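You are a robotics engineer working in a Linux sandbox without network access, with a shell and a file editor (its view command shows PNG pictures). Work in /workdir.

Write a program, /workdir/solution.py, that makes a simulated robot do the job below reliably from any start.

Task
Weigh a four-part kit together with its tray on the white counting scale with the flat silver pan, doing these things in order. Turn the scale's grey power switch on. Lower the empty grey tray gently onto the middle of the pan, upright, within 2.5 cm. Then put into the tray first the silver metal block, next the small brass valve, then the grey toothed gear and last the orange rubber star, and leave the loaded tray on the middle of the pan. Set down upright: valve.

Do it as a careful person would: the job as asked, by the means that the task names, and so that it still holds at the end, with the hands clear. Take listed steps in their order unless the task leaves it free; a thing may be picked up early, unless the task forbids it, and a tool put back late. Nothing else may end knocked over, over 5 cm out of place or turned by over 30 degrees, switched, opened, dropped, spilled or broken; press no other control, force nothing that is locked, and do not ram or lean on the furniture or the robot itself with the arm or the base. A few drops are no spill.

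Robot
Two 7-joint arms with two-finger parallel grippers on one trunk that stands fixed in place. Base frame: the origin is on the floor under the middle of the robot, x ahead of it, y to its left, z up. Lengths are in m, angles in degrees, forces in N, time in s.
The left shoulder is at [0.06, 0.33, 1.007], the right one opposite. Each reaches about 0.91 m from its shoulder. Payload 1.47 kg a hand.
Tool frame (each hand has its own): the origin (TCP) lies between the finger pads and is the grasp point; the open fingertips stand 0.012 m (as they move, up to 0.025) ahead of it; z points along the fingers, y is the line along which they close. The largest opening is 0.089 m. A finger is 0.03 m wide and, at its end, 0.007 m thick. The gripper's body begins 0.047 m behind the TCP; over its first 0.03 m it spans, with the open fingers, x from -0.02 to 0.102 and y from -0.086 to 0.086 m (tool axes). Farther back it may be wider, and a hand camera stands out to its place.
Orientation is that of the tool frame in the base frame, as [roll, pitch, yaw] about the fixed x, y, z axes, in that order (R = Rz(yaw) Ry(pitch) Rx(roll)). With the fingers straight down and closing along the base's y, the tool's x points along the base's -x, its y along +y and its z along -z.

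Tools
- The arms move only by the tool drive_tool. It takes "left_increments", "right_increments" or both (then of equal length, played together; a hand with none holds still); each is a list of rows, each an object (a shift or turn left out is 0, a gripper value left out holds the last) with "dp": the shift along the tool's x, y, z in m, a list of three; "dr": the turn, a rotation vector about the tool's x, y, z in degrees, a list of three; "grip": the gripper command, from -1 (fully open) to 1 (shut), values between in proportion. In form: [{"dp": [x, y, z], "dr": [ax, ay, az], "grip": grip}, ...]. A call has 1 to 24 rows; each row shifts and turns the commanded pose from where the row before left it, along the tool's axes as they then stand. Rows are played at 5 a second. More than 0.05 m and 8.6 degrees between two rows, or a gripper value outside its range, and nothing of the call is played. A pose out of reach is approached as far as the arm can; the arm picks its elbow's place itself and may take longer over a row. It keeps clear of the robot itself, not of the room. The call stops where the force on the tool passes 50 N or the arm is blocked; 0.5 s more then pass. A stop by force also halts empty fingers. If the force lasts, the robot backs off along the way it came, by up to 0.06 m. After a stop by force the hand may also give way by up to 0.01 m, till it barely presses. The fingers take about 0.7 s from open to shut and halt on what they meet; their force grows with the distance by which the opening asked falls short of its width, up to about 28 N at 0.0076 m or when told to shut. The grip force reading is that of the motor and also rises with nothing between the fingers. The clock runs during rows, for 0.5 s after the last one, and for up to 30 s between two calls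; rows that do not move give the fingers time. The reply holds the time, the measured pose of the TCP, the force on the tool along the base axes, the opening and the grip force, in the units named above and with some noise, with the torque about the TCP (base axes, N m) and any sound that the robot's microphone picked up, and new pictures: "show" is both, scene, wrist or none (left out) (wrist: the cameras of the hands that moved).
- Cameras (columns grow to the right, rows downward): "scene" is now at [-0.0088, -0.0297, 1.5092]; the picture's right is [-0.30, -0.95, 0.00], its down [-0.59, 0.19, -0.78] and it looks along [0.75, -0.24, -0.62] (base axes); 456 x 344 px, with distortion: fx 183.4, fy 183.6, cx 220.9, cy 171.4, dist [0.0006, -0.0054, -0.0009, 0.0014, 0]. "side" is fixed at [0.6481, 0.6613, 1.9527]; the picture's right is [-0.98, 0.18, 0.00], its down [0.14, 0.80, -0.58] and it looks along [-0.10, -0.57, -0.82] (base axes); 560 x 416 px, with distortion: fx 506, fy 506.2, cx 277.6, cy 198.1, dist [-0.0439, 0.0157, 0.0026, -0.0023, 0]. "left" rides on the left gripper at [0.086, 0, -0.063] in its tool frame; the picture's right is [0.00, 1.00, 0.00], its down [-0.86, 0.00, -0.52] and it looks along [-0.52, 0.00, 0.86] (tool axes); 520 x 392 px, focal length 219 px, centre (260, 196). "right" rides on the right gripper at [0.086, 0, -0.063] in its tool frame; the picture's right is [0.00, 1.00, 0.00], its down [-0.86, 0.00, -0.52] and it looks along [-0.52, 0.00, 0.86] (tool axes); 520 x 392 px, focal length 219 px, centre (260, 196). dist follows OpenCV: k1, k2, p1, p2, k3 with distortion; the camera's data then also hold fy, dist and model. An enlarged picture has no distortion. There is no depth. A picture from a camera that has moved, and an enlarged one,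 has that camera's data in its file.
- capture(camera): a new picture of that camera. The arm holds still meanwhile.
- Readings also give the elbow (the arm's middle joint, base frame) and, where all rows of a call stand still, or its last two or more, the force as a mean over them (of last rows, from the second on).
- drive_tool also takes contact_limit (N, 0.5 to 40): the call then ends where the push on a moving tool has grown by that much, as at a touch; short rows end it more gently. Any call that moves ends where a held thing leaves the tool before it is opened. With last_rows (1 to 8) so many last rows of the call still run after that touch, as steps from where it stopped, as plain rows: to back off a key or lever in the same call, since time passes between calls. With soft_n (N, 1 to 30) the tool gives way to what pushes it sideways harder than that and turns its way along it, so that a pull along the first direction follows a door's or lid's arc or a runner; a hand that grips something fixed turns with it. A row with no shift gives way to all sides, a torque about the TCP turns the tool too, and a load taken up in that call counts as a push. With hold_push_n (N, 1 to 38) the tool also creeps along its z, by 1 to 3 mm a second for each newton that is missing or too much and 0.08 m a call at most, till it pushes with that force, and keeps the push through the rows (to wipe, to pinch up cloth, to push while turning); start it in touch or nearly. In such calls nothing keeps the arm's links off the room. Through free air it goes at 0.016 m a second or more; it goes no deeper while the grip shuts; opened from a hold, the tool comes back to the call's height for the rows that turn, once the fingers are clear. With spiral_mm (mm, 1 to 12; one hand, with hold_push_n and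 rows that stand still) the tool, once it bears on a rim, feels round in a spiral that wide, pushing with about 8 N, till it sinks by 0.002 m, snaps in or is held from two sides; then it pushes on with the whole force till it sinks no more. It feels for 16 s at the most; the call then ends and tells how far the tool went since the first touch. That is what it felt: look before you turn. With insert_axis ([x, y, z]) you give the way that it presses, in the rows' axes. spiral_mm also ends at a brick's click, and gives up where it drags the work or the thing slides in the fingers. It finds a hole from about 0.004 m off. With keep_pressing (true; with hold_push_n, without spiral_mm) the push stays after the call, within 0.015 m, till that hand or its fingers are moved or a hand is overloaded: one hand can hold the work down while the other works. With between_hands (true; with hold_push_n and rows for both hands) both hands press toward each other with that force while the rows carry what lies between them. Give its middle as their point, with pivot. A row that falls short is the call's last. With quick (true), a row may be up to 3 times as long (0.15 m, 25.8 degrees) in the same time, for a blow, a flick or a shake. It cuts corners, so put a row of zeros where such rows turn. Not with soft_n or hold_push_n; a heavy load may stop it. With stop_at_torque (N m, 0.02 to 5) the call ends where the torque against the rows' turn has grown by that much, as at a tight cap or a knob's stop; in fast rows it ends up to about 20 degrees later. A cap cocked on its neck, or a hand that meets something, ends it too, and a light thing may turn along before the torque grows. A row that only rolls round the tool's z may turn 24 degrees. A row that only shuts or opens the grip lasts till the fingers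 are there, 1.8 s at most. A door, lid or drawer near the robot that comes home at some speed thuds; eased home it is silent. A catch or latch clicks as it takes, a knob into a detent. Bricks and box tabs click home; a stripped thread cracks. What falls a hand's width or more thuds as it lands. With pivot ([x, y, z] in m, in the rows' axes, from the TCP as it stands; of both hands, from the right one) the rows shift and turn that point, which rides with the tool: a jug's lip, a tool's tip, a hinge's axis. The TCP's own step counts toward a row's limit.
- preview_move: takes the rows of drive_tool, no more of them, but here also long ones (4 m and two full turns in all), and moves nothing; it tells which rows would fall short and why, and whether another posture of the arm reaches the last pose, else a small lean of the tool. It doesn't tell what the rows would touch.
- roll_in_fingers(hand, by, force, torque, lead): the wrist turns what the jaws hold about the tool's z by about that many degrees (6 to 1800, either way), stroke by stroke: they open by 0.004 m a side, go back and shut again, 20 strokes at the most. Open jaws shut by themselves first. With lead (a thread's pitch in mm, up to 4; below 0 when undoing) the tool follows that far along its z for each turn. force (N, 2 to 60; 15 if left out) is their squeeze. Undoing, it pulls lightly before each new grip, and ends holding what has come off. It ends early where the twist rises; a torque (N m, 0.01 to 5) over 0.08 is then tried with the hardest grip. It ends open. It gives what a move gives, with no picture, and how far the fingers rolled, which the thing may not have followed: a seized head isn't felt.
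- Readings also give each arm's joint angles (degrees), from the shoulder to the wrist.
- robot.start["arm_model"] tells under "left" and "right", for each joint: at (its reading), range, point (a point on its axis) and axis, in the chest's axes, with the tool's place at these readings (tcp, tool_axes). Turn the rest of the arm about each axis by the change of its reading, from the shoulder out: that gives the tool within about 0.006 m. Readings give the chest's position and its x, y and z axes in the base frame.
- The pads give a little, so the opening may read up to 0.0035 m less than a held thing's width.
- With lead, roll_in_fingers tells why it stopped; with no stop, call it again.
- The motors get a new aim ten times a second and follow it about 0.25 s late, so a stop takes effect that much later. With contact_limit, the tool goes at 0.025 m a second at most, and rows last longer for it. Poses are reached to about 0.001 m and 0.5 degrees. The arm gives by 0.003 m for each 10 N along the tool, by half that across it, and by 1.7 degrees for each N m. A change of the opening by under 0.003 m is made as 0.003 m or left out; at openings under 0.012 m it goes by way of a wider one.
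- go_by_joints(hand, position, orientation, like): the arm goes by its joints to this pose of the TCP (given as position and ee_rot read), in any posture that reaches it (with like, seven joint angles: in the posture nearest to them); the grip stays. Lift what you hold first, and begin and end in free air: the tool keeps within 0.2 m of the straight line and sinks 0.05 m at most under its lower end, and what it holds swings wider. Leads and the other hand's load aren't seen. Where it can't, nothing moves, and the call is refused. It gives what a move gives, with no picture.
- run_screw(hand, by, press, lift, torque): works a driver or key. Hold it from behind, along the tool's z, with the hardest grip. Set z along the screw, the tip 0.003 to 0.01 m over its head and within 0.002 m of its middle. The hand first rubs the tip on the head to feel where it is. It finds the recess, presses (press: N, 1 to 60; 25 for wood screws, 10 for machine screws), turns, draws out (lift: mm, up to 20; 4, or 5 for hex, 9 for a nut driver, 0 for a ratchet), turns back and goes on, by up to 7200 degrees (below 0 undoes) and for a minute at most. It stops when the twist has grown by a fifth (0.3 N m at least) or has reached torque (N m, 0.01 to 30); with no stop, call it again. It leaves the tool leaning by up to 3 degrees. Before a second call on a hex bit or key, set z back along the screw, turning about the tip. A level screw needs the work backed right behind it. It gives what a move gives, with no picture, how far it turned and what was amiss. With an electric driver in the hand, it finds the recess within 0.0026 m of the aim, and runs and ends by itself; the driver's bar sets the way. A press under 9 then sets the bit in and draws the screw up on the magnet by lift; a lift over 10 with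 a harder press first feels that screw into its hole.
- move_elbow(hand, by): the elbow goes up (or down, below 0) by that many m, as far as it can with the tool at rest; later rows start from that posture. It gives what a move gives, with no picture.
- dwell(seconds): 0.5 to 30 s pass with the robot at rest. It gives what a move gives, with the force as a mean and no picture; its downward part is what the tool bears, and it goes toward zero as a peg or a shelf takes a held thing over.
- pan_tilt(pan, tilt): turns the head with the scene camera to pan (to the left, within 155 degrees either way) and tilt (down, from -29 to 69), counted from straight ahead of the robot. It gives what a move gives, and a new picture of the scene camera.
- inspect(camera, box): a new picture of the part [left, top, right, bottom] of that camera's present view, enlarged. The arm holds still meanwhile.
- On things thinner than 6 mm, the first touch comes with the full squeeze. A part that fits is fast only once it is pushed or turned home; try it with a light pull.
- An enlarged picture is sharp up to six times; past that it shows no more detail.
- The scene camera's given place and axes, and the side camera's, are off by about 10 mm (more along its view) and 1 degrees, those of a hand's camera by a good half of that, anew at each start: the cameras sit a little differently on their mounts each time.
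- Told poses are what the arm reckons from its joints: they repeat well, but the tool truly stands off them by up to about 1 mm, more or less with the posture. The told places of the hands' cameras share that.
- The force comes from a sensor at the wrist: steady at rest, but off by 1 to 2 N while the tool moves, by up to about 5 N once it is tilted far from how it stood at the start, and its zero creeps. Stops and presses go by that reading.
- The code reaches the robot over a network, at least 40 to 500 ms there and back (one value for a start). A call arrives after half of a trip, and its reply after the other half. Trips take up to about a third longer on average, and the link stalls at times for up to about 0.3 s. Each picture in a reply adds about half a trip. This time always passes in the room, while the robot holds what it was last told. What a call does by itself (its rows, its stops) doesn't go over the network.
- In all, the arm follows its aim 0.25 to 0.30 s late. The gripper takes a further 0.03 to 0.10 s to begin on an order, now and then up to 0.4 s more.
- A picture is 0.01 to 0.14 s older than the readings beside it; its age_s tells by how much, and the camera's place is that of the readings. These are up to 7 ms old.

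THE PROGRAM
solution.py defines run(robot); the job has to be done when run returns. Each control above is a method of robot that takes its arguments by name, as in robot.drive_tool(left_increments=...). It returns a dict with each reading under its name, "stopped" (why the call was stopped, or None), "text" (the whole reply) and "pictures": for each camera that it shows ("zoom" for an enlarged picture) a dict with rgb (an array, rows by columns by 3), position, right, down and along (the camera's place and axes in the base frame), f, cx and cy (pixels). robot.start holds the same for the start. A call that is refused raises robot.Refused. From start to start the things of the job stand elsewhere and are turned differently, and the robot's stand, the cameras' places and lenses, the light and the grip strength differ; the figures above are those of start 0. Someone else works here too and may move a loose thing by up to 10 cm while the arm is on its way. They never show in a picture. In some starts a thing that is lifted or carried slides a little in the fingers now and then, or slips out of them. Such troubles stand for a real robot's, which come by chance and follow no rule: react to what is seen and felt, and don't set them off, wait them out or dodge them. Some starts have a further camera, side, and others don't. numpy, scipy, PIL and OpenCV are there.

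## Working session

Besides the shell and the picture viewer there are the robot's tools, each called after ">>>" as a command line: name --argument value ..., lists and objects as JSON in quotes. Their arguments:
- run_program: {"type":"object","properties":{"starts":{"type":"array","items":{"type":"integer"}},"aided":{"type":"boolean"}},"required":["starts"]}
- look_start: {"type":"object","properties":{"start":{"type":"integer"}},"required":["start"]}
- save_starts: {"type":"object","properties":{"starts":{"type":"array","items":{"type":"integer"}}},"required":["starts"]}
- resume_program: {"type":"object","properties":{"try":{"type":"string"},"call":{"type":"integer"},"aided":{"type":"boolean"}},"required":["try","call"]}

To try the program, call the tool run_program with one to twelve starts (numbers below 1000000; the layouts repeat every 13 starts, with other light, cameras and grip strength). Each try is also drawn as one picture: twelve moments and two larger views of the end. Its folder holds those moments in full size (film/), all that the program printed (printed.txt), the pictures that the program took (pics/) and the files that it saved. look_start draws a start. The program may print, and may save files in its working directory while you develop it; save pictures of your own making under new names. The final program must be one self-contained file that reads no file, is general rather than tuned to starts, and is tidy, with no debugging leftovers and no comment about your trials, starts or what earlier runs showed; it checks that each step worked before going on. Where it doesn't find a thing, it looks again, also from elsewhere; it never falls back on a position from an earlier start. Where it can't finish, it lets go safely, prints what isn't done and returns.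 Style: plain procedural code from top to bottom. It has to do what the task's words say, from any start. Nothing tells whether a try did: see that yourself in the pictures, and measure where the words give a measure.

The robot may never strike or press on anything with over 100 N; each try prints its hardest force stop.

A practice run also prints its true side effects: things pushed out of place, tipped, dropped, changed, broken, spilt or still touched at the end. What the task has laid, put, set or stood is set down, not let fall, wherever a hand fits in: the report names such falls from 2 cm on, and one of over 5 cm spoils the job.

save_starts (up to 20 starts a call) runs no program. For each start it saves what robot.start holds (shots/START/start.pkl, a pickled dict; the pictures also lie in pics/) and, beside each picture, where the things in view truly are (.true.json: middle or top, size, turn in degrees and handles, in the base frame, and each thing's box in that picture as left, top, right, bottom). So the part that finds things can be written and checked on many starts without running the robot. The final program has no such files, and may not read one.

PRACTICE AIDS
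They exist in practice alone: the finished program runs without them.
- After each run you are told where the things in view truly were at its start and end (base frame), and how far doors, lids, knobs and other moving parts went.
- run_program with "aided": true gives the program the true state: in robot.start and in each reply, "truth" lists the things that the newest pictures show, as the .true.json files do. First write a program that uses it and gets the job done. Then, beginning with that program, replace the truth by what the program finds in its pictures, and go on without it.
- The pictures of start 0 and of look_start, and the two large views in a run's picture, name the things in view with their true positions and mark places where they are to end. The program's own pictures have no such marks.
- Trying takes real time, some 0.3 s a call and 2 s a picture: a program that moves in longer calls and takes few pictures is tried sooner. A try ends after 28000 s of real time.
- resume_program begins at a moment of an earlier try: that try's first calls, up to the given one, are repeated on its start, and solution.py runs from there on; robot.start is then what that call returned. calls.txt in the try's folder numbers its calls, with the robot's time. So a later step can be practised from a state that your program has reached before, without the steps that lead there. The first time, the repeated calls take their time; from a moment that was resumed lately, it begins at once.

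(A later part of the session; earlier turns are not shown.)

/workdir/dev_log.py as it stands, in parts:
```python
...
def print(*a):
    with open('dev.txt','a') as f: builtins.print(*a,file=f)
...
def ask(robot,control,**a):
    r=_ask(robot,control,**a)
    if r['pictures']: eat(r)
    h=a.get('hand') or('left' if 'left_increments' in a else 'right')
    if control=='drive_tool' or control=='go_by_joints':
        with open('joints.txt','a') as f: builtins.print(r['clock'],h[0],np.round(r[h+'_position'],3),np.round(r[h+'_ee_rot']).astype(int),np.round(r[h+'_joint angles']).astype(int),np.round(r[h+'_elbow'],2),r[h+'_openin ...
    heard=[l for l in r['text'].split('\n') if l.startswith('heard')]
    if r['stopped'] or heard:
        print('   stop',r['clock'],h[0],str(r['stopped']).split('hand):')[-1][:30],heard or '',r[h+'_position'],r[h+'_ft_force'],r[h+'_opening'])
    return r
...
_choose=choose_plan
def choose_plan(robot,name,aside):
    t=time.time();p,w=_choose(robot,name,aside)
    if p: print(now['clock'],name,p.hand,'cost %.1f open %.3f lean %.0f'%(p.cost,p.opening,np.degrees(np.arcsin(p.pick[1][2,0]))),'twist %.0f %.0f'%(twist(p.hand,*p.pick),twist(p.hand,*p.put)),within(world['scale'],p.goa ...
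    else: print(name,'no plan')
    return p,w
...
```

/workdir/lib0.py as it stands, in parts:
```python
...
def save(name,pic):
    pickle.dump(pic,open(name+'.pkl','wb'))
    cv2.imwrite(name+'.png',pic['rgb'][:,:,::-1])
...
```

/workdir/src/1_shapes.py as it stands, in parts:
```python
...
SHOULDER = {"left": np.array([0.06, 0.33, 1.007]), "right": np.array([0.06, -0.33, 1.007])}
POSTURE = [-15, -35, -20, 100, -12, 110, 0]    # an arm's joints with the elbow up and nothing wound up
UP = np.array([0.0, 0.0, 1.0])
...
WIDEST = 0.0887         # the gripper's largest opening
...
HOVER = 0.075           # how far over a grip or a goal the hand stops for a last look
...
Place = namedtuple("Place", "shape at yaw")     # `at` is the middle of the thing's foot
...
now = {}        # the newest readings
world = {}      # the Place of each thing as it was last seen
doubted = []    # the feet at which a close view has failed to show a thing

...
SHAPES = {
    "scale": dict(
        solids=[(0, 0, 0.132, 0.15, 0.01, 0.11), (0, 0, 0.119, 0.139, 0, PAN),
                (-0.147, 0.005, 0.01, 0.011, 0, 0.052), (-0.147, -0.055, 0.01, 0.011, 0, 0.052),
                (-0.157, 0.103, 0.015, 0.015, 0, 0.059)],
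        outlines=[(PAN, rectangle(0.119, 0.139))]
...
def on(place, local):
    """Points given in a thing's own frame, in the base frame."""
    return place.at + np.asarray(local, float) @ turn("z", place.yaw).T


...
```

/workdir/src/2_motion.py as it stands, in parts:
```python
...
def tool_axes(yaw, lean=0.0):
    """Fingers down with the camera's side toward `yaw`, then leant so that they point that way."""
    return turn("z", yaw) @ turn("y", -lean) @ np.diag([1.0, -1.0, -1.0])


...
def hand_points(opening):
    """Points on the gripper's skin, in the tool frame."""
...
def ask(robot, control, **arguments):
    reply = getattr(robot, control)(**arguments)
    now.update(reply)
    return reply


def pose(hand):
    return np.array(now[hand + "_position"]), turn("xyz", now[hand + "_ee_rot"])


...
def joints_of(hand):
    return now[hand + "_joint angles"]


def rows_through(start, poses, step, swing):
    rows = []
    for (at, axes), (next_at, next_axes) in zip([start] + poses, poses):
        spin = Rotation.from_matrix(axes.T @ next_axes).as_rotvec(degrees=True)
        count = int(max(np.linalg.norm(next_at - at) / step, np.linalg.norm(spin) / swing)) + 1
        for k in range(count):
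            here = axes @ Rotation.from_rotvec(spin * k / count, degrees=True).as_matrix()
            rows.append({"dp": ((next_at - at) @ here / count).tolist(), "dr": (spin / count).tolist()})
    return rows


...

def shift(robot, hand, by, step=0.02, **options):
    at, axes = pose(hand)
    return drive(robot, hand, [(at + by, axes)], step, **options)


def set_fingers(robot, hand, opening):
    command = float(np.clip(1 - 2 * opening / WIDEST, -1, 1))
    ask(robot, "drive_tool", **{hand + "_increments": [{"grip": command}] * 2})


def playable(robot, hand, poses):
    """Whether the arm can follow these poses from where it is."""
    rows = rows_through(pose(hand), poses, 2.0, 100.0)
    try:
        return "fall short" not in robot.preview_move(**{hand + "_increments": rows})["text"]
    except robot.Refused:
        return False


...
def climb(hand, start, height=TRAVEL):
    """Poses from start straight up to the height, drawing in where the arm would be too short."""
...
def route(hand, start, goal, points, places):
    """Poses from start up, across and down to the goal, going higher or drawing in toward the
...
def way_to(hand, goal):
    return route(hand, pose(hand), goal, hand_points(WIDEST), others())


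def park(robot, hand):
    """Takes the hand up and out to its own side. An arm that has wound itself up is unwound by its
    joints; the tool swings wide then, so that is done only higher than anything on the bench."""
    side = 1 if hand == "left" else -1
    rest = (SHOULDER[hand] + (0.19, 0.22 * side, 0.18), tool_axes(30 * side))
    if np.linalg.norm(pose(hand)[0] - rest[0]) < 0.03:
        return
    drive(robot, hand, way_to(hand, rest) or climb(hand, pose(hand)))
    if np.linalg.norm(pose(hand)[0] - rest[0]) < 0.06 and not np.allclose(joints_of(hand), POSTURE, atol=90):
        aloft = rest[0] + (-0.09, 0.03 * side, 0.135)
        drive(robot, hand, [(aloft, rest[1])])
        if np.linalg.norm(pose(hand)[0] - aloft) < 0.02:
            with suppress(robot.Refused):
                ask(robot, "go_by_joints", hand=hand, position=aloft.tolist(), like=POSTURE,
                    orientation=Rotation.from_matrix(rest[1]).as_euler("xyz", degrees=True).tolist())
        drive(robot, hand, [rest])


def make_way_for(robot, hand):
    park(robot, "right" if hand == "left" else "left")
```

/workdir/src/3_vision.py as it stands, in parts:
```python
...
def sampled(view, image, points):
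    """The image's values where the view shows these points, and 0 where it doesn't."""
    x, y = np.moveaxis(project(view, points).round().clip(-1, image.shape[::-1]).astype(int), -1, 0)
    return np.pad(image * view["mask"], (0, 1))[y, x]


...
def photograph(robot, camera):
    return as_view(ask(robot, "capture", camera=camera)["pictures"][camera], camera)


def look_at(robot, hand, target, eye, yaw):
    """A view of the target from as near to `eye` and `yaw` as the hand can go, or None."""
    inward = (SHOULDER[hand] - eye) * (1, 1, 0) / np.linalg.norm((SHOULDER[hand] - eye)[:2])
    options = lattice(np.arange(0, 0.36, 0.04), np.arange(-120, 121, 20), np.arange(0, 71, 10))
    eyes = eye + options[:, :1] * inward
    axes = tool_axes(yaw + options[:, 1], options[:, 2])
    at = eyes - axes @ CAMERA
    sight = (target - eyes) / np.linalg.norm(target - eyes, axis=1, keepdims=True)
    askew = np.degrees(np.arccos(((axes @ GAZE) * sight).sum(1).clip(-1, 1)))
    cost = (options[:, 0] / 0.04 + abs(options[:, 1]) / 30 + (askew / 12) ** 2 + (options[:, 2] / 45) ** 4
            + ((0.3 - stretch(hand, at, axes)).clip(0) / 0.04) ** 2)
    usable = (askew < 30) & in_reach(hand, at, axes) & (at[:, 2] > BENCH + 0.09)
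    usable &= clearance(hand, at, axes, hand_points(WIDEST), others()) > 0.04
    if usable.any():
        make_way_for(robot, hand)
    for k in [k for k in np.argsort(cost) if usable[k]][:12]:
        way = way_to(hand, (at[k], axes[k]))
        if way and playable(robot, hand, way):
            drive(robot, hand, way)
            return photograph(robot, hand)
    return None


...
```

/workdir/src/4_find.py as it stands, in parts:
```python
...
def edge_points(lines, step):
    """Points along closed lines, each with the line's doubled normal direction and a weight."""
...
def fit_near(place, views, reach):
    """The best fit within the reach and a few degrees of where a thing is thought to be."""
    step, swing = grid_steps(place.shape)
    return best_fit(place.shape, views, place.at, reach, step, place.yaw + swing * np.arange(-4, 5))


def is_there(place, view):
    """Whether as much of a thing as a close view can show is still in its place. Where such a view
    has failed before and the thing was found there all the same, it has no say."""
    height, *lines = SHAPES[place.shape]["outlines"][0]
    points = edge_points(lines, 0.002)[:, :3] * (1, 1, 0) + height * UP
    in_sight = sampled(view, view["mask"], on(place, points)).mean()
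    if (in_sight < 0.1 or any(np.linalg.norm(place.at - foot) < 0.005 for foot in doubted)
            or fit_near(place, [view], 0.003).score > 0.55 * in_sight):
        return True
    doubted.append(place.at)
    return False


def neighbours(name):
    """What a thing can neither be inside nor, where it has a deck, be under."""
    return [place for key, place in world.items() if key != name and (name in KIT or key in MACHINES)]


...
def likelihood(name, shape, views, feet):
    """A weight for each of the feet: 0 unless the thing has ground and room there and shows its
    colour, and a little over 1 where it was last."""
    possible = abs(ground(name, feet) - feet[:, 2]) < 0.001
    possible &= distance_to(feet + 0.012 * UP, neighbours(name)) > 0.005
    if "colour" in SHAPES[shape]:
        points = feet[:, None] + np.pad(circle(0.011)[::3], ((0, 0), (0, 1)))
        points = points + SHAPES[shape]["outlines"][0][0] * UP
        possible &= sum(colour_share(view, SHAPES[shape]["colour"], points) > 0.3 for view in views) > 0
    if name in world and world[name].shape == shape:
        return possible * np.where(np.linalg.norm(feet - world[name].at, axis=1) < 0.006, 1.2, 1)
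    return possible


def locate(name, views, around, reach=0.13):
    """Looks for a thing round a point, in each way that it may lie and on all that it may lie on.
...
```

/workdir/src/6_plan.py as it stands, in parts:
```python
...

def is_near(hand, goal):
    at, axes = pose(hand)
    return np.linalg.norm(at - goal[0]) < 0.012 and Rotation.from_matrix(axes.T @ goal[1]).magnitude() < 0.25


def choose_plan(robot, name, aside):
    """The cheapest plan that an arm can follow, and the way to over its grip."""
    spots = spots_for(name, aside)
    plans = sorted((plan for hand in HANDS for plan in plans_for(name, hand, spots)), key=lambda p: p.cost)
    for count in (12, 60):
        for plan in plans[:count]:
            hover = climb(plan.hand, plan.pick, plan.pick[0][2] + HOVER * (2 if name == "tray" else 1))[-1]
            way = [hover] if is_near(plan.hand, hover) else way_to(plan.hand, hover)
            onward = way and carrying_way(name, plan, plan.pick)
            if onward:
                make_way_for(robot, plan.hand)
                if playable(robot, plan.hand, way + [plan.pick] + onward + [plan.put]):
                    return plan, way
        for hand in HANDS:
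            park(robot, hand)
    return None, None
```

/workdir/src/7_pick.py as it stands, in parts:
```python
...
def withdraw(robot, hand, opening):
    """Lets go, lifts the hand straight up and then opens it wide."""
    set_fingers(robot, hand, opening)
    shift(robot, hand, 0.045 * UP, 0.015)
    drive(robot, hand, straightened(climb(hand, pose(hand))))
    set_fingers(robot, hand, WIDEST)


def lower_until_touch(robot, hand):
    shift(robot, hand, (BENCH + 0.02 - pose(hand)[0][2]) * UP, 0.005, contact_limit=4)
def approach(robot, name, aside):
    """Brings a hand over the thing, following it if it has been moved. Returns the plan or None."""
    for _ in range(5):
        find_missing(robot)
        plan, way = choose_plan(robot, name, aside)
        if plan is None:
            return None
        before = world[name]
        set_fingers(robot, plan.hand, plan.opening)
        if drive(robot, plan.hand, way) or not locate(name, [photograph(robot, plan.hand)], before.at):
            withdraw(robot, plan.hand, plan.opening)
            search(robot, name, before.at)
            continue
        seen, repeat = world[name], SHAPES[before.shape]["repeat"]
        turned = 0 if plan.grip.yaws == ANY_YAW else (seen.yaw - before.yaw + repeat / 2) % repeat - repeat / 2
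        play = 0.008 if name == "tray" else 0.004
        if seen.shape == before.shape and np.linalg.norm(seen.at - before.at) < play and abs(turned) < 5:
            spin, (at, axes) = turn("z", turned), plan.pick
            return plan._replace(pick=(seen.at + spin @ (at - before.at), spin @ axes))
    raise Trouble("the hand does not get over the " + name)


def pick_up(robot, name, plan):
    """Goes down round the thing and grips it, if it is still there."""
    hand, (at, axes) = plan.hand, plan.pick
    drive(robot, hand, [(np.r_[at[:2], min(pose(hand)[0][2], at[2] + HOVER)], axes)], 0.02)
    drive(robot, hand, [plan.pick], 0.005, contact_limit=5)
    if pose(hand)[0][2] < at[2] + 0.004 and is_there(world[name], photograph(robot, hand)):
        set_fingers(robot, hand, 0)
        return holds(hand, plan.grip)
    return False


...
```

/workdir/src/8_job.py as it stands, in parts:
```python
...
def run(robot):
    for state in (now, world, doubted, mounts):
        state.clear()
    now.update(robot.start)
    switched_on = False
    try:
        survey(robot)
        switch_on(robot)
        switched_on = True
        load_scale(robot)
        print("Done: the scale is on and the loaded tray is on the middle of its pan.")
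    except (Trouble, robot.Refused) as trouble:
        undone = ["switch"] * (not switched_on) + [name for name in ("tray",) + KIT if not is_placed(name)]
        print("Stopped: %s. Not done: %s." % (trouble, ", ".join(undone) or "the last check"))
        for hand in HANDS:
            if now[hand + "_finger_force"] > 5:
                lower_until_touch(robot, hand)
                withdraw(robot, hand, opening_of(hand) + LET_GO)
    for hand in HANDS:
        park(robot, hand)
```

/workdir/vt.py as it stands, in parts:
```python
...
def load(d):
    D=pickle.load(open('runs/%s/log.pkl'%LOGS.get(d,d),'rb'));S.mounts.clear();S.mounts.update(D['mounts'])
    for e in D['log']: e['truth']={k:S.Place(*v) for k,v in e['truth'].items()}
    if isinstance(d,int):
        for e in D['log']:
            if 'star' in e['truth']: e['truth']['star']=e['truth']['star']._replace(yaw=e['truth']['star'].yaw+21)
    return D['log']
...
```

```bash
cd /workdir && cat runs/016_start1/printed.txt | cut -c1-200
```

```text
park 16.4 [0.25  0.55  1.187] [-10 -35 -23 108 -13 104  -2] [-0.07   0.328  1.275] 
  elbow -0.08 18.3 [0.25  0.55  1.187] [ 45 -59 -36 104 -37 123  32] [-0.08   0.516  1.193] 
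clock: 18.3
left_position: [0.2505, 0.5499, 1.1869]
left_ee_rot: [180.0, -0.1, 30.0]
left_ft_force: [-0.3, 0.1, -0.4]
left_moment: [-0.01, -0.06, 0.0]
left_opening: 0.0889
left_finger_force: 0.1
left_joint angles: [45.4, -59.3, -36.0, 104.0, -37.4, 123.3, 32.3]
left_elbow: [-0.0801, 0.516, 1.1931]
right_position: [0.25, -0.5505, 1.1872]
right_ee_rot: [-179.9, 0.0, -30.2]
right_ft_force: [0.0, 0.3, -0.1]
right_moment: [-0.04, -0.01, 0.01]
right_opening: 0.0889
right_finger_force: 0.0
right_joint angles: [-7.5, -35.4, -24.0, 107.7, -14.0, 104.9, -1.0]
right_elbow: [-0.072, -0.3339, 1.274]
chest 
A 22.0 [0.523 0.296 1.02 ] [ 86 -61 -63 130 -59  67  20] [0.092 0.577 1.17 ] 
B 26.5 [ 0.68  -0.069  1.035] [ 53  42 -33  59  15  61  16] [0.22  0.163 1.194] 
  elbow +0.20 27.8 [ 0.68  -0.069  1.036] [ 49  40 -24  59   8  60  19] [0.225 0.173 1.199] 
  elbow -0.04 29.8 [ 0.682 -0.066  1.035] [ 66  54 -66  57  46  68   5] [0.205 0.122 1.163] 
up 31.7 [ 0.68  -0.069  1.085] [ 59  54 -65  44  46  77   8] [0.228 0.14  1.162] 
A 35.4 [0.523 0.296 1.02 ] [ 122   30 -129  132   45   54  -55] [0.033 0.21  1.278] 
rest 39.0 [0.25  0.549 1.186] [  99   34 -161  108   11  103  -33] [0.057 0.207 1.278] 
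  elbow +0.20 40.4 [0.25  0.55  1.186] [ 114   32 -170  109    5  102  -26] [0.023 0.226 1.284] 
clock: 40.4
left_position: [0.2501, 0.5497, 1.1863]
left_ee_rot: [-179.9, -0.3, 30.1]
left_ft_force: [-0.4, 0.3, -0.1]
left_moment: [-0.04, -0.06, 0.0]
left_opening: 0.0889
left_finger_force: 0.0
left_joint angles: [114.3, 31.6, -170.0, 108.7, 5.4, 102.2, -25.9]
left_elbow: [0.0229, 0.2258, 1.2841]
left hand out of reach, approached as far as the arm can: row 1
right_position: [0.25, -0.5504, 1.1872]
right_ee_rot: [-179.9, 0.0, -30.1]
right_ft_force: [-0.3, -0.1, 0.1]
right_moment: [0.02, -0.04, 0.01]
right_opening: 0.0889
right_finger_force: 0.0
right_joint angles: [-7.5, -35.4, -24.0, 107.7,
  elbow +0.20 41.5 [0.25  0.55  1.187] [ 114   32 -170  109    5  102  -26] [0.023 0.226 1.284] 
A 45.2 [0.523 0.295 1.021] [ 125   28 -132  132   42   53  -53] [0.031 0.22  1.282] 
B 48.9 [ 0.681 -0.07   1.033] [ 64  51 -59  57  40  67   6] [0.209 0.129 1.169] 
A 52.5 [0.522 0.296 1.021] [ 128   27 -134  132   41   52  -52] [0.027 0.228 1.285] 
rest 56.2 [0.252 0.55  1.189] [ 100   33 -161  108   10  104  -32] [0.057 0.211 1.28 ] 
  elbow -0.08 58.1 [0.252 0.55  1.188] [  40   57 -144  104   36  121  -67] [0.249 0.21  1.203] 
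A 61.9 [0.522 0.295 1.02 ] [  74   87 -127  127   89  112  -74] [0.178 0.061 1.055] 
  elbow +0.20 63.7 [0.522 0.296 1.021] [ 110   38 -122  130   54   62  -61] [0.047 0.165 1.254] 
B 67.4 [ 0.681 -0.07   1.033] [ 68  60 -77  57  57  72   2] [0.203 0.108 1.146] 
  elbow +0.20 69.3 [ 0.68  -0.072  1.033] [ 47  40 -20  60   5  59  20] [0.227 0.177 1.2  ] 
A 73.0 [0.523 0.298 1.021] [ 37 -22 -34 134  -5  42 -19] [0.023 0.395 1.295] 
  elbow +0.20 74.4 [0.523 0.297 1.022] [ 21 -19 -19 134   5  42 -26] [0.021 0.363 1.3  ] 
rest 78.1 [0.251 0.549 1.188] [-10 -35 -22 108 -14 104  -2] [-0.07   0.328  1.275] 
  elbow +0.20 79.5 [0.251 0.549 1.188] [-20 -33 -17 108 -10 103  -7] [-0.055  0.304  1.28 ] 
```

```bash
cd /workdir && python - <<'EOF'
from PIL import Image
import glob
ims=[]
for s in (7,3,1,0):
    for c in ('scene','side'):
        f=glob.glob('shots/%d/pics/*%s.png'%(s,c))
        if f: ims.append(Image.open(f[0]).convert('RGB').resize((660,495)))
ims=ims[:6];W=Image.new('RGB',(1980,990))
for i,im in enumerate(ims): W.paste(im,(i%3*660,i//3*495))
W.save('/tmp/a.png')
EOF
python - <<'EOF'
import json,glob
seen={}
for f in glob.glob('/workdir/shots/7/pics/*.true.json'):
    d=json.load(open(f));d=d if isinstance(d,list) else d.get('things',d)
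    for t in d: seen[t['name']]={k:v for k,v in t.items() if k in('centre','top','size','foot_top_z')}
for k,v in seen.items(): print(k,v)
EOF
```

```text
counting scale power switch {'centre': [0.326, -0.147, 0.843]}
counting tray {'top': [0.381, -0.561, 0.804], 'size': [0.144, 0.184]}
scale pan {'centre': [0.48, -0.25, 0.921]}
valve block {'centre': [0.55, 0.173, 0.822], 'size': [0.07, 0.05, 0.045], 'foot_top_z': [0.8, 0.845]}
poppet valve {'centre': [0.31, -0.21, 0.82], 'size': [0.033, 0.038, 0.04], 'foot_top_z': [0.8, 0.84]}
hardened pump gear {'centre': [0.376, -0.057, 0.809], 'size': [0.059, 0.058, 0.018], 'foot_top_z': [0.8, 0.818]}
coupling spider {'centre': [0.371, 0.14, 0.807], 'size': [0.042, 0.041, 0.014], 'foot_top_z': [0.8, 0.814]}
poppet stem {'centre': [0.31, -0.21, 0.854]}
counting scale sample button {'centre': [0.329, -0.305, 0.84]}
counting scale tare button {'centre': [0.329, -0.245, 0.84]}
```

View /tmp/a.png

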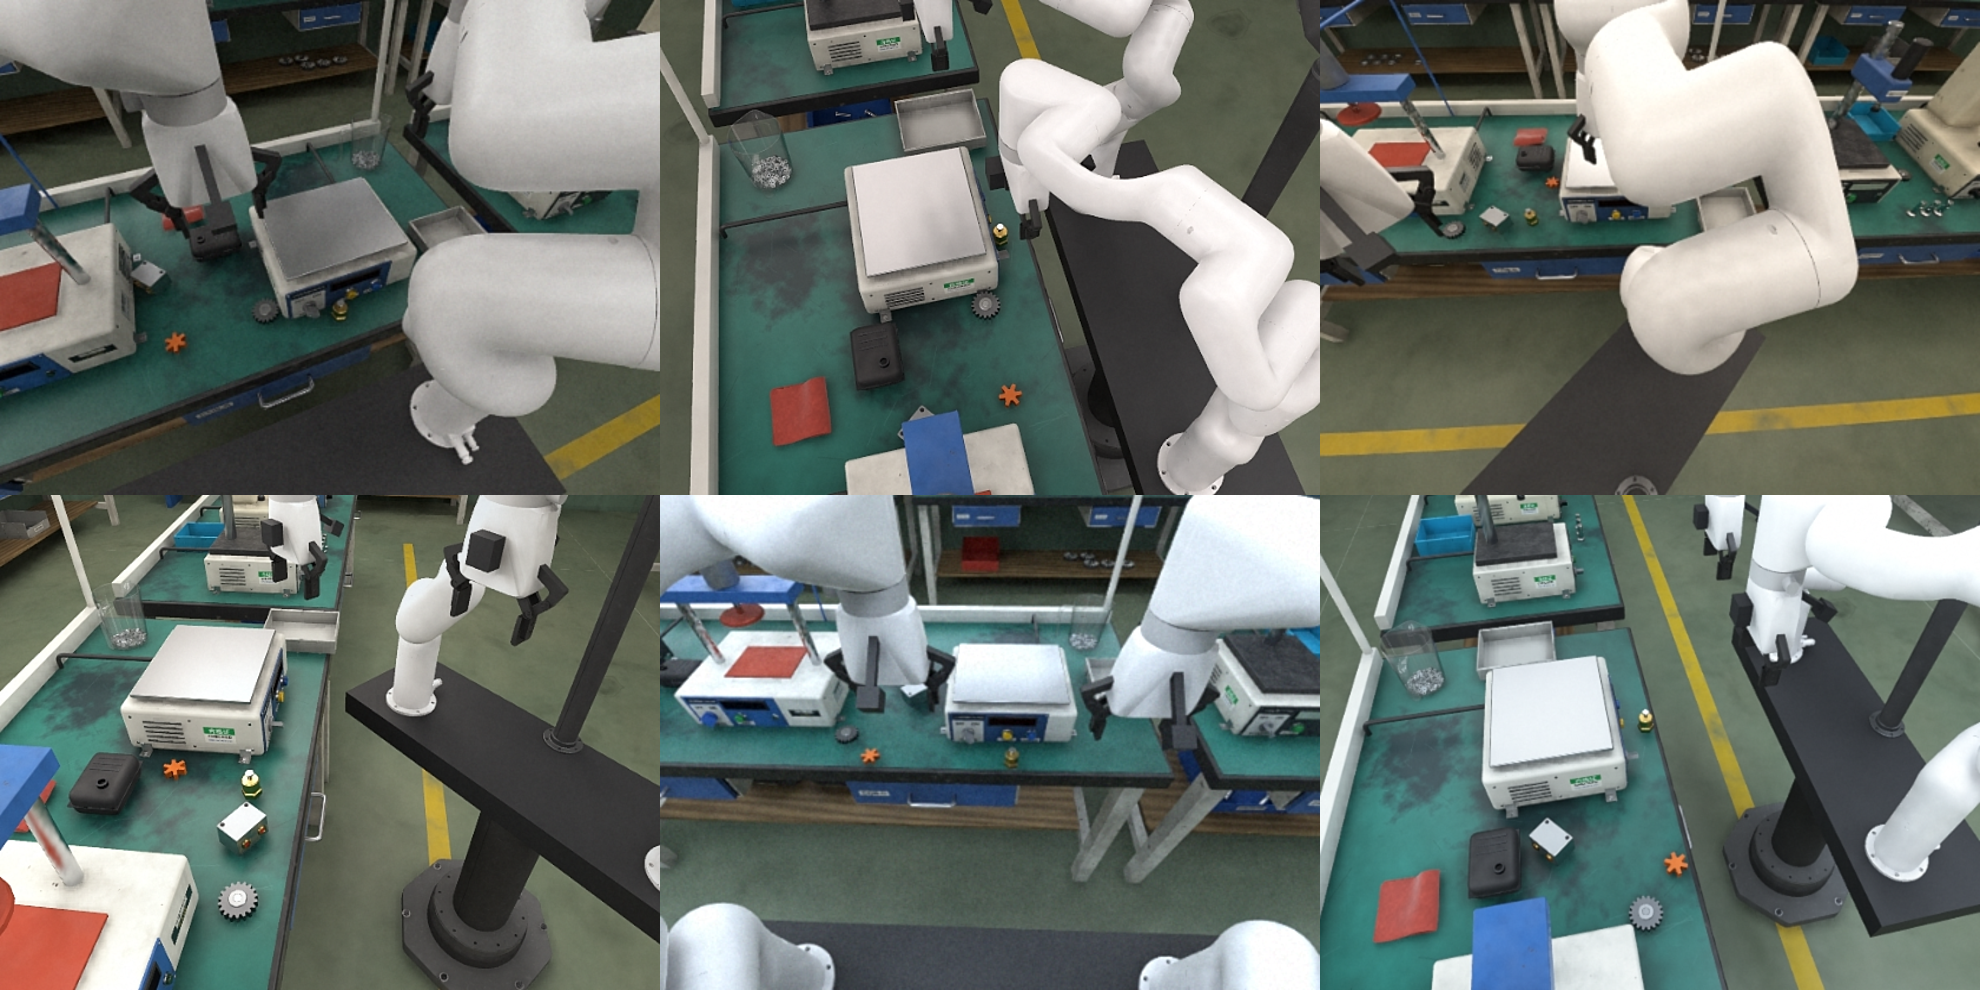

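```bash
cd /workdir && cat > ed.py <<'EOF'
def sub(f,a,b):
    f='/workdir/src/'+f if f[0].isdigit() else f
    s=open(f).read();assert s.count(a)==1,(f,a,s.count(a));open(f,'w').write(s.replace(a,b))
def put(f,start,end,new):
    f='/workdir/src/'+f
    s=open(f).read();i=s.index(start);j=s.index(end,i+1) if end else len(s);open(f,'w').write(s[:i]+new+s[j:])
EOF
python - <<'EOF'
from ed import *
put('2_motion.py','def rows_through(','def shift(','''def is_near(hand, goal):
    at, axes = pose(hand)
    return np.linalg.norm(at - goal[0]) < 0.01 and Rotation.from_matrix(axes.T @ goal[1]).magnitude() < 0.15


def spin_between(axes, next_axes):
    return Rotation.from_matrix(axes.T @ next_axes).as_rotvec(degrees=True)


def divided(start, poses, step, swing):
    """The straight lines from start through the poses, in steps no longer than these."""
    way = []
    for (at, axes), (next_at, next_axes) in zip([start] + poses, poses):
        spin = spin_between(axes, next_axes)
        count = int(max(np.linalg.norm(next_at - at) / step, np.linalg.norm(spin) / swing)) + 1
        way += [(at + share * (next_at - at), axes @ Rotation.from_rotvec(share * spin, degrees=True).as_matrix())
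                for share in np.arange(1, count + 1) / count]
    return way


def rows_through(hand, poses, step, swing):
    way = divided(pose(hand), poses, step, swing)
    return [{"dp": ((next_at - at) @ axes).tolist(), "dr": spin_between(axes, next_axes).tolist()}
            for (at, axes), (next_at, next_axes) in zip([pose(hand)] + way, way)]


def drive(robot, hand, poses, step=0.045, swing=8.0, **options):
    """Goes through the poses in straight lines; where the arm falls short, the elbow is moved to
    free its joints. Returns why the last pose wasn't reached, or None."""
    way, nudges = divided(pose(hand), poses, step, swing), [0.2, -0.04, -0.04]
    while way:
        part, way = way[:20], way[20:]
        rows = rows_through(hand, part, 0.049, 8.5) + [{"dp": [0, 0, 0]}] * 2
        if ask(robot, "drive_tool", **{hand + "_increments": rows}, **options)["stopped"]:
            return now["stopped"]
        if not is_near(hand, part[-1]):
            at, axes = pose(hand)
            misses = [np.linalg.norm(p - at) + np.linalg.norm(spin_between(axes, a)) / 200 for p, a in part]
            if not nudges or min(misses) > 0.06:
                return "the arm fell short"
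            ask(robot, "move_elbow", hand=hand, by=nudges.pop(0))
            way = part[np.argmin(misses):] + way
    return None


''')
sub('2_motion.py','rows = rows_through(pose(hand), poses, 2.0, 100.0)','rows = rows_through(hand, poses, 2.0, 100.0)')
sub('dev_log.py','rows = rows_through(pose(hand), poses, 2.0, 100.0)','rows = rows_through(hand, poses, 2.0, 100.0)')
put('2_motion.py','def park(','def make_way_for','''def is_wound_up(hand):
    return (np.abs(joints_of(hand)[:5:2]) > (135, 110, 115)).any()


def park(robot, hand):
    """Takes the hand out to its own side, higher than anything on the bench. An arm that has wound
    itself up is unwound by its joints only there, because the tool swings wide in that."""
    side = 1 if hand == "left" else -1
    rest = (SHOULDER[hand] + (0.295, 0.35 * side, 0.345), tool_axes(50 * side, 55))
    if not is_near(hand, rest):
        drive(robot, hand, way_to(hand, rest) or climb(hand, pose(hand)))
        ask(robot, "move_elbow", hand=hand, by=0.2)
    if is_near(hand, rest) and is_wound_up(hand):
        with suppress(robot.Refused):
            ask(robot, "go_by_joints", hand=hand, position=rest[0].tolist(), like=[-50, -30, 0, 108, 0, 47, 0],
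                orientation=Rotation.from_matrix(rest[1]).as_euler("xyz", degrees=True).tolist())


def ease_arm(robot, hand):
    """Brings the elbow back up, from where the arm moves on most freely."""
    ask(robot, "move_elbow", hand=hand, by=0.2)
    if is_wound_up(hand):
        park(robot, hand)


''')
put('1_shapes.py','POSTURE =','UP = np','')
put('6_plan.py','def is_near(','def choose_plan','')
sub('3_vision.py','''            return photograph(robot, hand)
''','''            view = photograph(robot, hand)
            ease_arm(robot, hand)
            return view
''')
sub('7_pick.py','''    set_fingers(robot, hand, WIDEST)

''','''    set_fingers(robot, hand, WIDEST)
    ease_arm(robot, hand)

''')
put('4_find.py','def is_there(','def neighbours','''def is_hard_to_see(place):
    """Whether a close view has missed a thing here before, though it was then found again."""
    return any(np.linalg.norm(place.at - foot) < 0.005 for foot in missed)


def is_there(place, view):
    """Whether as much of a thing as a close view can show is still in its place."""
    height, *lines = SHAPES[place.shape]["outlines"][0]
    points = edge_points(lines, 0.002)[:, :3] * (1, 1, 0) + height * UP
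    in_sight = sampled(view, view["mask"], on(place, points)).mean()
    if in_sight < 0.1 or fit_near(place, [view], 0.003).score > 0.55 * in_sight or is_hard_to_see(place):
        return True
    missed.append(place.at)
    return False


''')
sub('1_shapes.py','doubted = []    # the feet at which a close view has failed to show a thing','missed = []     # the feet at which a close view has failed to show a thing')
sub('8_job.py','world, doubted,','world, missed,')
sub('4_find.py','''points) > 0.3 for view in views) > 0
    if name in world and world[name].shape == shape:
        return possible * np.where(np.linalg.norm(feet - world[name].at, axis=1) < 0.006, 1.2, 1)
''','''points) > 0.2 for view in views) > 0
    if name in world and world[name].shape == shape:
        return np.where(np.linalg.norm(feet - world[name].at, axis=1) < 0.006, 1.2, possible)
''')
sub('7_pick.py','''        if drive(robot, plan.hand, way) or not locate(name, [photograph(robot, plan.hand)], before.at):
            withdraw(robot, plan.hand, plan.opening)
''','''        arrived = not drive(robot, plan.hand, way)
        if not (arrived and (locate(name, [photograph(robot, plan.hand)], before.at) or is_hard_to_see(before))):
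            missed.append(before.at)
            withdraw(robot, plan.hand, plan.opening)
''')
sub('7_pick.py','''    drive(robot, hand, [(np.r_[at[:2], min(pose(hand)[0][2], at[2] + HOVER)], axes)], 0.02)
''','''    ask(robot, "move_elbow", hand=hand, by=0.2)
    drive(robot, hand, [(np.r_[at[:2], min(pose(hand)[0][2], at[2] + HOVER)], axes)], 0.02)
''')
sub('dev_log.py',"control=='drive_tool' or control=='go_by_joints'","control in('drive_tool','go_by_joints','move_elbow')")
sub('dev_log.py',"builtins.print(r['clock'],h[0],","builtins.print(r['clock'],h[0],control[0],")
sub('dev_log.py',"    heard=[","    if control=='go_by_joints' or(control=='drive_tool' and 'out of reach' in r['text']): print('   ARM',r['clock'],control,h[0],np.round(r[h+'_joint angles']).astype(int),r[h+'_position'])\n    heard=[")
EOF
sh build.sh dev_log.py
cat > t9.py <<'EOF'
# routes rest <-> survey/look poses offline
from vt import *
import json
for d in ['015_start7','015_start3','015_start1','015_start0']:
    L=load(d);bad=0;n=0
    for e in L:
        if e['clock']==0 or 'scale' not in e['world']: continue
        S.world.clear();S.world.update({k:S.Place(*v) for k,v in e['world'].items()})
        h=e['view']['camera'];side=1 if h=='left' else -1
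        rest=(S.SHOULDER[h] + (0.295, 0.35 * side, 0.345), S.tool_axes(50 * side, 55))
        S.now.update({h+'_position':rest[0],h+'_ee_rot':S.Rotation.from_matrix(rest[1]).as_euler('xyz',degrees=True),h+'_joint angles':[0]*7})
        w=S.route(h,rest,e['tool'],S.hand_points(e['opening']),[p for k,p in S.world.items() if k not in S.KIT+('tray',)]);n+=1
        if w is None: bad+=1;print(d,e['clock'],h,e['tool'][0].round(2))
    print(d,n,bad)
EOF
python t9.py
```

```text
1292 solution.py
015_start7 45 0
015_start3 42 0
015_start1 60 0
015_start0 44 0
```

>>> run_program --starts '[7,3,1,2,4,6]' --aided true

```text
start 7: the program ran to its end; ended at 710 s after 353 calls; force stops 0; side effects: none; picture: runs/017_start7/film.png
truly, at the start (base frame, m): counting scale power switch middle [0.326, -0.147, 0.843], turned to 0.0 degrees (shut 0.0, open 90.0); counting tray middle [0.381, -0.561, 0.82], turned -90.0 degrees; scale pan top [0.48, -0.25, 0.926], turned -90.0 degrees; valve block middle [0.55, 0.173, 0.822], turned -140.0 degrees; counting tray top [0.381, -0.561, 0.804], turned -90.0 degrees; poppet valve middle [0.31, -0.21, 0.82], turned 45.0 degrees; hardened pump gear middle [0.376, -0.057, 0.809], turned -48.0 degrees; coupling spider middle [0.371, 0.14, 0.807], turned -131.0 degrees; scale pan middle [0.48, -0.25, 0.921], slid to -0.0 (shut 0.0, open 0.005); poppet stem middle [0.31, -0.21, 0.854], slid to -0.0 (shut 0.0, open 0.008); counting scale sample button middle [0.329, -0.305, 0.84], slid to -0.0 (shut 0.0, open 0.004); counting scale tare button middle [0.329, -0.245, 0.84], slid to -0.0 (shut 0.0, open 0.004)
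truly, at the end (base frame, m): counting scale power switch middle [0.326, -0.146, 0.843], turned to 90.0 degrees (shut 0.0, open 90.0); counting tray middle [0.476, -0.249, 0.945], turned 0.0 degrees; scale pan top [0.48, -0.25, 0.925], turned -90.0 degrees; valve block middle [0.502, -0.289, 0.952], turned 180.0 degrees; counting tray top [0.476, -0.249, 0.929], turned 0.0 degrees; poppet valve middle [0.517, -0.205, 0.949], turned 38.0 degrees; hardened pump gear middle [0.441, -0.216, 0.938], turned -148.0 degrees; coupling spider middle [0.435, -0.294, 0.936], turned -124.0 degrees; length gauge probe middle [0.5, -0.97, 1.099], slid to 0.0 (shut 0.0, open 0.08); air decay tester sealing pad middle [0.52, 0.41, 1.06], slid to 0.0 (shut 0.0, open 0.08)
truly, parts that move: counting scale power switch turns from 0 (shut) to 90 (open) degrees: 0 at the start, 0 to 90 on the way, 90 at the end; scale pan slides from 0 (shut) to 5 (open) mm: -0 at the start, -0 to 0.5 on the way, 0.5 at the end; poppet stem slides from 0 (shut) to 8 (open) mm: -0 at the start, -0 to -0 on the way, -0 at the end; counting scale sample button slides from 0 (shut) to 4 (open) mm: -0 at the start, -0 to -0 on the way, -0 at the end; counting scale tare button slides from 0 (shut) to 4 (open) mm: -0 at the start, -0 to -0 on the way, -0 at the end; air decay tester sealing pad slides from 0 (shut) to 80 (open) mm: 0 at the start, 0 to 0 on the way, 0 at the end; air decay tester test button slides from 0 (shut) to 4 (open) mm: -0 at the start, -0 to -0 on the way, -0 at the end; length gauge power switch turns from 0 (shut) to 90 (open) degrees: 0 at the start, 0 to 0 on the way, 0 at the end

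start 3: the program ran to its end; ended at 558 s after 283 calls; force stops 0; side effects: none; picture: runs/017_start3/film.png
truly, at the start (base frame, m): counting scale power switch middle [0.444, -0.37, 0.843], turned to 0.0 degrees (shut 0.0, open 90.0); counting tray middle [0.142, -0.675, 0.82], turned -135.0 degrees; scale pan top [0.481, -0.552, 0.926], turned -135.0 degrees; valve block middle [0.63, -0.2, 0.822], turned -169.0 degrees; counting tray top [0.142, -0.675, 0.804], turned -135.0 degrees; poppet valve middle [0.566, -0.274, 0.82], turned 47.0 degrees; hardened pump gear middle [0.704, -0.099, 0.809], turned 13.0 degrees; coupling spider middle [0.651, -0.418, 0.807], turned -61.0 degrees; scale pan middle [0.481, -0.552, 0.921], slid to -0.0 (shut 0.0, open 0.005); counting scale tare button middle [0.377, -0.441, 0.84], slid to -0.0 (shut 0.0, open 0.004); counting scale sample button middle [0.335, -0.484, 0.84], slid to -0.0 (shut 0.0, open 0.004); poppet stem middle [0.566, -0.274, 0.854], slid to -0.0 (shut 0.0, open 0.008)
truly, at the end (base frame, m): counting scale power switch middle [0.445, -0.369, 0.843], turned to 90.0 degrees (shut 0.0, open 90.0); counting tray middle [0.479, -0.553, 0.945], turned -45.0 degrees; scale pan top [0.481, -0.552, 0.925], turned -135.0 degrees; valve block middle [0.471, -0.601, 0.952], turned 135.0 degrees; counting tray top [0.479, -0.553, 0.929], turned -45.0 degrees; poppet valve middle [0.54, -0.55, 0.949], turned 47.0 degrees; hardened pump gear middle [0.483, -0.511, 0.938], turned -9.0 degrees; coupling spider middle [0.418, -0.559, 0.936], turned -119.0 degrees; poppet stem middle [0.54, -0.55, 0.983], slid to -0.0 (shut 0.0, open 0.008)
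truly, parts that move: counting scale power switch turns from 0 (shut) to 90 (open) degrees: 0 at the start, 0 to 90 on the way, 90 at the end; scale pan slides from 0 (shut) to 5 (open) mm: -0 at the start, -0 to 0.5 on the way, 0.5 at the end; counting scale tare button slides from 0 (shut) to 4 (open) mm: -0 at the start, -0 to -0 on the way, -0 at the end; counting scale sample button slides from 0 (shut) to 4 (open) mm: -0 at the start, -0 to -0 on the way, -0 at the end; poppet stem slides from 0 (shut) to 8 (open) mm: -0 at the start, -0 to -0 on the way, -0 at the end; length gauge power switch turns from 0 (shut) to 90 (open) degrees: 0 at the start, 0 to 0 on the way, 0 at the end; length gauge probe slides from 0 (shut) to 80 (open) mm: 0 at the start, 0 to 0 on the way, 0 at the end; air decay tester test button slides from 0 (shut) to 4 (open) mm: -0 at the start, -0 to -0 on the way, -0 at the end

start 1: the program ran to its end; ended at 734 s after 348 calls; force stops 0; side effects: none; picture: runs/017_start1/film.png
truly, at the start (base frame, m): counting scale power switch middle [0.576, 0.053, 0.843], turned to 0.0 degrees (shut 0.0, open 90.0); counting tray middle [0.811, -0.376, 0.82], turned -90.0 degrees; scale pan top [0.73, -0.05, 0.926], turned -90.0 degrees; valve block middle [0.753, 0.212, 0.822], turned 131.0 degrees; counting tray top [0.811, -0.376, 0.804], turned -90.0 degrees; poppet valve middle [0.52, -0.055, 0.82], turned -162.0 degrees; hardened pump gear middle [0.601, 0.375, 0.809], turned 7.0 degrees; coupling spider middle [0.528, 0.295, 0.807], turned -154.0 degrees; poppet stem middle [0.52, -0.055, 0.854], slid to -0.0 (shut 0.0, open 0.008); counting scale sample button middle [0.579, -0.105, 0.84], slid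 to -0.0 (shut 0.0, open 0.004); counting scale tare button middle [0.579, -0.045, 0.84], slid to -0.0 (shut 0.0, open 0.004)
truly, at the end (base frame, m): counting scale power switch middle [0.576, 0.054, 0.843], turned to 90.0 degrees (shut 0.0, open 90.0); counting tray middle [0.73, -0.051, 0.945], turned 0.0 degrees; scale pan top [0.73, -0.05, 0.925], turned -90.0 degrees; valve block middle [0.749, -0.091, 0.952], turned 135.0 degrees; counting tray top [0.73, -0.051, 0.929], turned 0.0 degrees; poppet valve middle [0.765, -0.007, 0.949], turned -140.0 degrees; hardened pump gear middle [0.701, -0.019, 0.938], turned 42.0 degrees; coupling spider middle [0.686, -0.099, 0.936], turned 166.0 degrees
truly, parts that move: counting scale power switch turns from 0 (shut) to 90 (open) degrees: 0 at the start, 0 to 90 on the way, 90 at the end; poppet stem slides from 0 (shut) to 8 (open) mm: -0 at the start, -0 to -0 on the way, -0 at the end; counting scale sample button slides from 0 (shut) to 4 (open) mm: -0 at the start, -0 to -0 on the way, -0 at the end; counting scale tare button slides from 0 (shut) to 4 (open) mm: -0 at the start, -0 to -0 on the way, -0 at the end; scale pan slides from 0 (shut) to 5 (open) mm: -0 at the start, -0 to 0.5 on the way, 0.5 at the end; length gauge power switch turns from 0 (shut) to 90 (open) degrees: 0 at the start, 0 to 0 on the way, 0 at the end; length gauge probe slides from 0 (shut) to 80 (open) mm: 0 at the start, 0 to 0 on the way, 0 at the end; coils drawer slides from 0 (shut) to 359 (open) mm: 0 at the start, 0 to 0 on the way, 0 at the end

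start 2: the program ran to its end; ended at 601 s after 312 calls; force stops 0; side effects: none; picture: runs/017_start2/film.png
truly, at the start (base frame, m): counting scale power switch middle [0.426, -0.147, 0.843], turned to 0.0 degrees (shut 0.0, open 90.0); counting tray middle [0.486, -0.548, 0.82], turned -90.0 degrees; scale pan top [0.58, -0.25, 0.926], turned -90.0 degrees; valve block middle [0.374, -0.051, 0.822], turned 60.0 degrees; counting tray top [0.486, -0.548, 0.804], turned -90.0 degrees; poppet valve middle [0.436, 0.21, 0.82], turned 98.0 degrees; hardened pump gear middle [0.39, 0.329, 0.809], turned 89.0 degrees; coupling spider middle [0.631, -0.051, 0.807], turned -54.0 degrees; counting scale sample button middle [0.429, -0.305, 0.84], slid to -0.0 (shut 0.0, open 0.004); counting scale tare button middle [0.429, -0.245, 0.84], slid to -0.0 (shut 0.0, open 0.004); scale pan middle [0.58, -0.25, 0.921], slid to -0.0 (shut 0.0, open 0.005); poppet stem middle [0.436, 0.21, 0.854], slid to -0.0 (shut 0.0, open 0.008)
truly, at the end (base frame, m): counting scale power switch middle [0.426, -0.147, 0.843], turned to 90.0 degrees (shut 0.0, open 90.0); counting tray middle [0.58, -0.25, 0.945], turned 0.0 degrees; scale pan top [0.58, -0.25, 0.925], turned -90.0 degrees; valve block middle [0.608, -0.29, 0.952], turned -180.0 degrees; counting tray top [0.58, -0.25, 0.929], turned 0.0 degrees; poppet valve middle [0.625, -0.206, 0.949], turned 115.0 degrees; hardened pump gear middle [0.552, -0.217, 0.938], turned 22.0 degrees; coupling spider middle [0.541, -0.297, 0.936], turned -134.0 degrees
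truly, parts that move: counting scale power switch turns from 0 (shut) to 90 (open) degrees: 0 at the start, 0 to 90 on the way, 90 at the end; counting scale sample button slides from 0 (shut) to 4 (open) mm: -0 at the start, -0 to -0 on the way, -0 at the end; counting scale tare button slides from 0 (shut) to 4 (open) mm: -0 at the start, -0 to -0 on the way, -0 at the end; scale pan slides from 0 (shut) to 5 (open) mm: -0 at the start, -0 to 0.5 on the way, 0.5 at the end; poppet stem slides from 0 (shut) to 8 (open) mm: -0 at the start, -0 to -0 on the way, -0 at the end; air decay tester sealing pad slides from 0 (shut) to 80 (open) mm: 0 at the start, 0 to 0 on the way, 0 at the end; length gauge power switch turns from 0 (shut) to 90 (open) degrees: 0 at the start, 0 to 0 on the way, 0 at the end; length gauge probe slides from 0 (shut) to 80 (open) mm: 0 at the start, 0 to 0 on the way, 0 at the end

start 4: the program ran to its end; ended at 725 s after 297 calls; force stops 0; side effects: none; picture: runs/017_start4/film.png
truly, at the start (base frame, m): counting scale power switch middle [0.476, 0.053, 0.843], turned to 0.0 degrees (shut 0.0, open 90.0); counting tray middle [0.502, -0.303, 0.82], turned -90.0 degrees; scale pan top [0.63, -0.05, 0.926], turned -90.0 degrees; valve block middle [0.712, 0.172, 0.822], turned -100.0 degrees; counting tray top [0.502, -0.303, 0.804], turned -90.0 degrees; poppet valve middle [0.66, 0.285, 0.82], turned 120.0 degrees; hardened pump gear middle [0.481, 0.576, 0.809], turned -101.0 degrees; coupling spider middle [0.612, 0.165, 0.807], turned -47.0 degrees; counting scale sample button middle [0.479, -0.105, 0.84], slid to -0.0 (shut 0.0, open 0.004); counting scale tare button middle [0.479, -0.045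, 0.84], slid to -0.0 (shut 0.0, open 0.004); scale pan middle [0.63, -0.05, 0.921], slid to -0.0 (shut 0.0, open 0.005)
truly, at the end (base frame, m): counting scale power switch middle [0.476, 0.053, 0.843], turned to 89.9 degrees (shut 0.0, open 90.0); counting tray middle [0.629, -0.048, 0.945], turned 0.0 degrees; scale pan top [0.63, -0.05, 0.925], turned -90.0 degrees; valve block middle [0.657, -0.088, 0.952], turned 0.0 degrees; counting tray top [0.629, -0.048, 0.929], turned 0.0 degrees; poppet valve middle [0.667, 0.001, 0.949], turned 126.0 degrees; hardened pump gear middle [0.601, -0.016, 0.938], turned -139.0 degrees; coupling spider middle [0.587, -0.092, 0.936], turned 6.0 degrees; length gauge probe middle [0.65, -0.77, 1.099], slid to 0.0 (shut 0.0, open 0.08); air decay tester sealing pad middle [0.67, 0.61, 1.06], slid to 0.0 (shut 0.0, open 0.08)
truly, parts that move: counting scale power switch turns from 0 (shut) to 90 (open) degrees: 0 at the start, 0 to 89.9 on the way, 89.9 at the end; counting scale sample button slides from 0 (shut) to 4 (open) mm: -0 at the start, -0 to -0 on the way, -0 at the end; counting scale tare button slides from 0 (shut) to 4 (open) mm: -0 at the start, -0 to -0 on the way, -0 at the end; scale pan slides from 0 (shut) to 5 (open) mm: -0 at the start, -0 to 0.5 on the way, 0.5 at the end; air decay tester sealing pad slides from 0 (shut) to 80 (open) mm: 0 at the start, 0 to 0 on the way, 0 at the end; length gauge power switch turns from 0 (shut) to 90 (open) degrees: 0 at the start, 0 to 0 on the way, 0 at the end; length gauge probe slides from 0 (shut) to 80 (open) mm: 0 at the start, 0 to 0 on the way, 0 at the end; poppet stem slides from 0 (shut) to 8 (open) mm: -0 at the start, -0 to -0 on the way, -0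 at the end

start 6: the program ran to its end; ended at 500 s after 252 calls; force stops 0; side effects: none; picture: runs/017_start6/film.png
truly, at the start (base frame, m): counting scale power switch middle [0.444, -0.37, 0.843], turned to 0.0 degrees (shut 0.0, open 90.0); counting tray middle [0.325, -0.807, 0.82], turned -135.0 degrees; scale pan top [0.481, -0.552, 0.926], turned -135.0 degrees; valve block middle [0.779, -0.246, 0.822], turned -71.0 degrees; counting tray top [0.325, -0.807, 0.804], turned -135.0 degrees; poppet valve middle [0.553, -0.266, 0.82], turned -14.0 degrees; hardened pump gear middle [0.619, -0.108, 0.809], turned 138.0 degrees; coupling spider middle [0.672, -0.409, 0.807], turned -101.0 degrees; poppet stem middle [0.553, -0.266, 0.854], slid to -0.0 (shut 0.0, open 0.008); scale pan middle [0.481, -0.552, 0.921], slid to -0.0 (shut 0.0, open 0.005); counting scale tare button middle [0.377, -0.441, 0.84], slid to -0.0 (shut 0.0, open 0.004); counting scale sample button middle [0.335, -0.483, 0.84], slid to -0.0 (shut 0.0, open 0.004)
truly, at the end (base frame, m): counting scale power switch middle [0.445, -0.369, 0.843], turned to 90.0 degrees (shut 0.0, open 90.0); counting tray middle [0.481, -0.553, 0.945], turned -45.0 degrees; scale pan top [0.481, -0.552, 0.925], turned -135.0 degrees; valve block middle [0.485, -0.603, 0.952], turned -135.0 degrees; counting tray top [0.481, -0.553, 0.929], turned -45.0 degrees; poppet valve middle [0.55, -0.552, 0.949], turned -12.0 degrees; hardened pump gear middle [0.486, -0.511, 0.938], turned 147.0 degrees; coupling spider middle [0.424, -0.558, 0.936], turned -74.0 degrees; poppet stem middle [0.55, -0.552, 0.983], slid to -0.0 (shut 0.0, open 0.008)
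truly, parts that move: counting scale power switch turns from 0 (shut) to 90 (open) degrees: 0 at the start, 0 to 90 on the way, 90 at the end; poppet stem slides from 0 (shut) to 8 (open) mm: -0 at the start, -0 to -0 on the way, -0 at the end; scale pan slides from 0 (shut) to 5 (open) mm: -0 at the start, -0 to 0.5 on the way, 0.5 at the end; counting scale tare button slides from 0 (shut) to 4 (open) mm: -0 at the start, -0 to -0 on the way, -0 at the end; counting scale sample button slides from 0 (shut) to 4 (open) mm: -0 at the start, -0 to -0 on the way, -0 at the end; length gauge power switch turns from 0 (shut) to 90 (open) degrees: 0 at the start, 0 to 0 on the way, 0 at the end; length gauge probe slides from 0 (shut) to 80 (open) mm: 0 at the start, 0 to 0 on the way, 0 at the end; air decay tester test button slides from 0 (shut) to 4 (open) mm: -0 at the start, -0 to -0 on the way, -0 at the end
```

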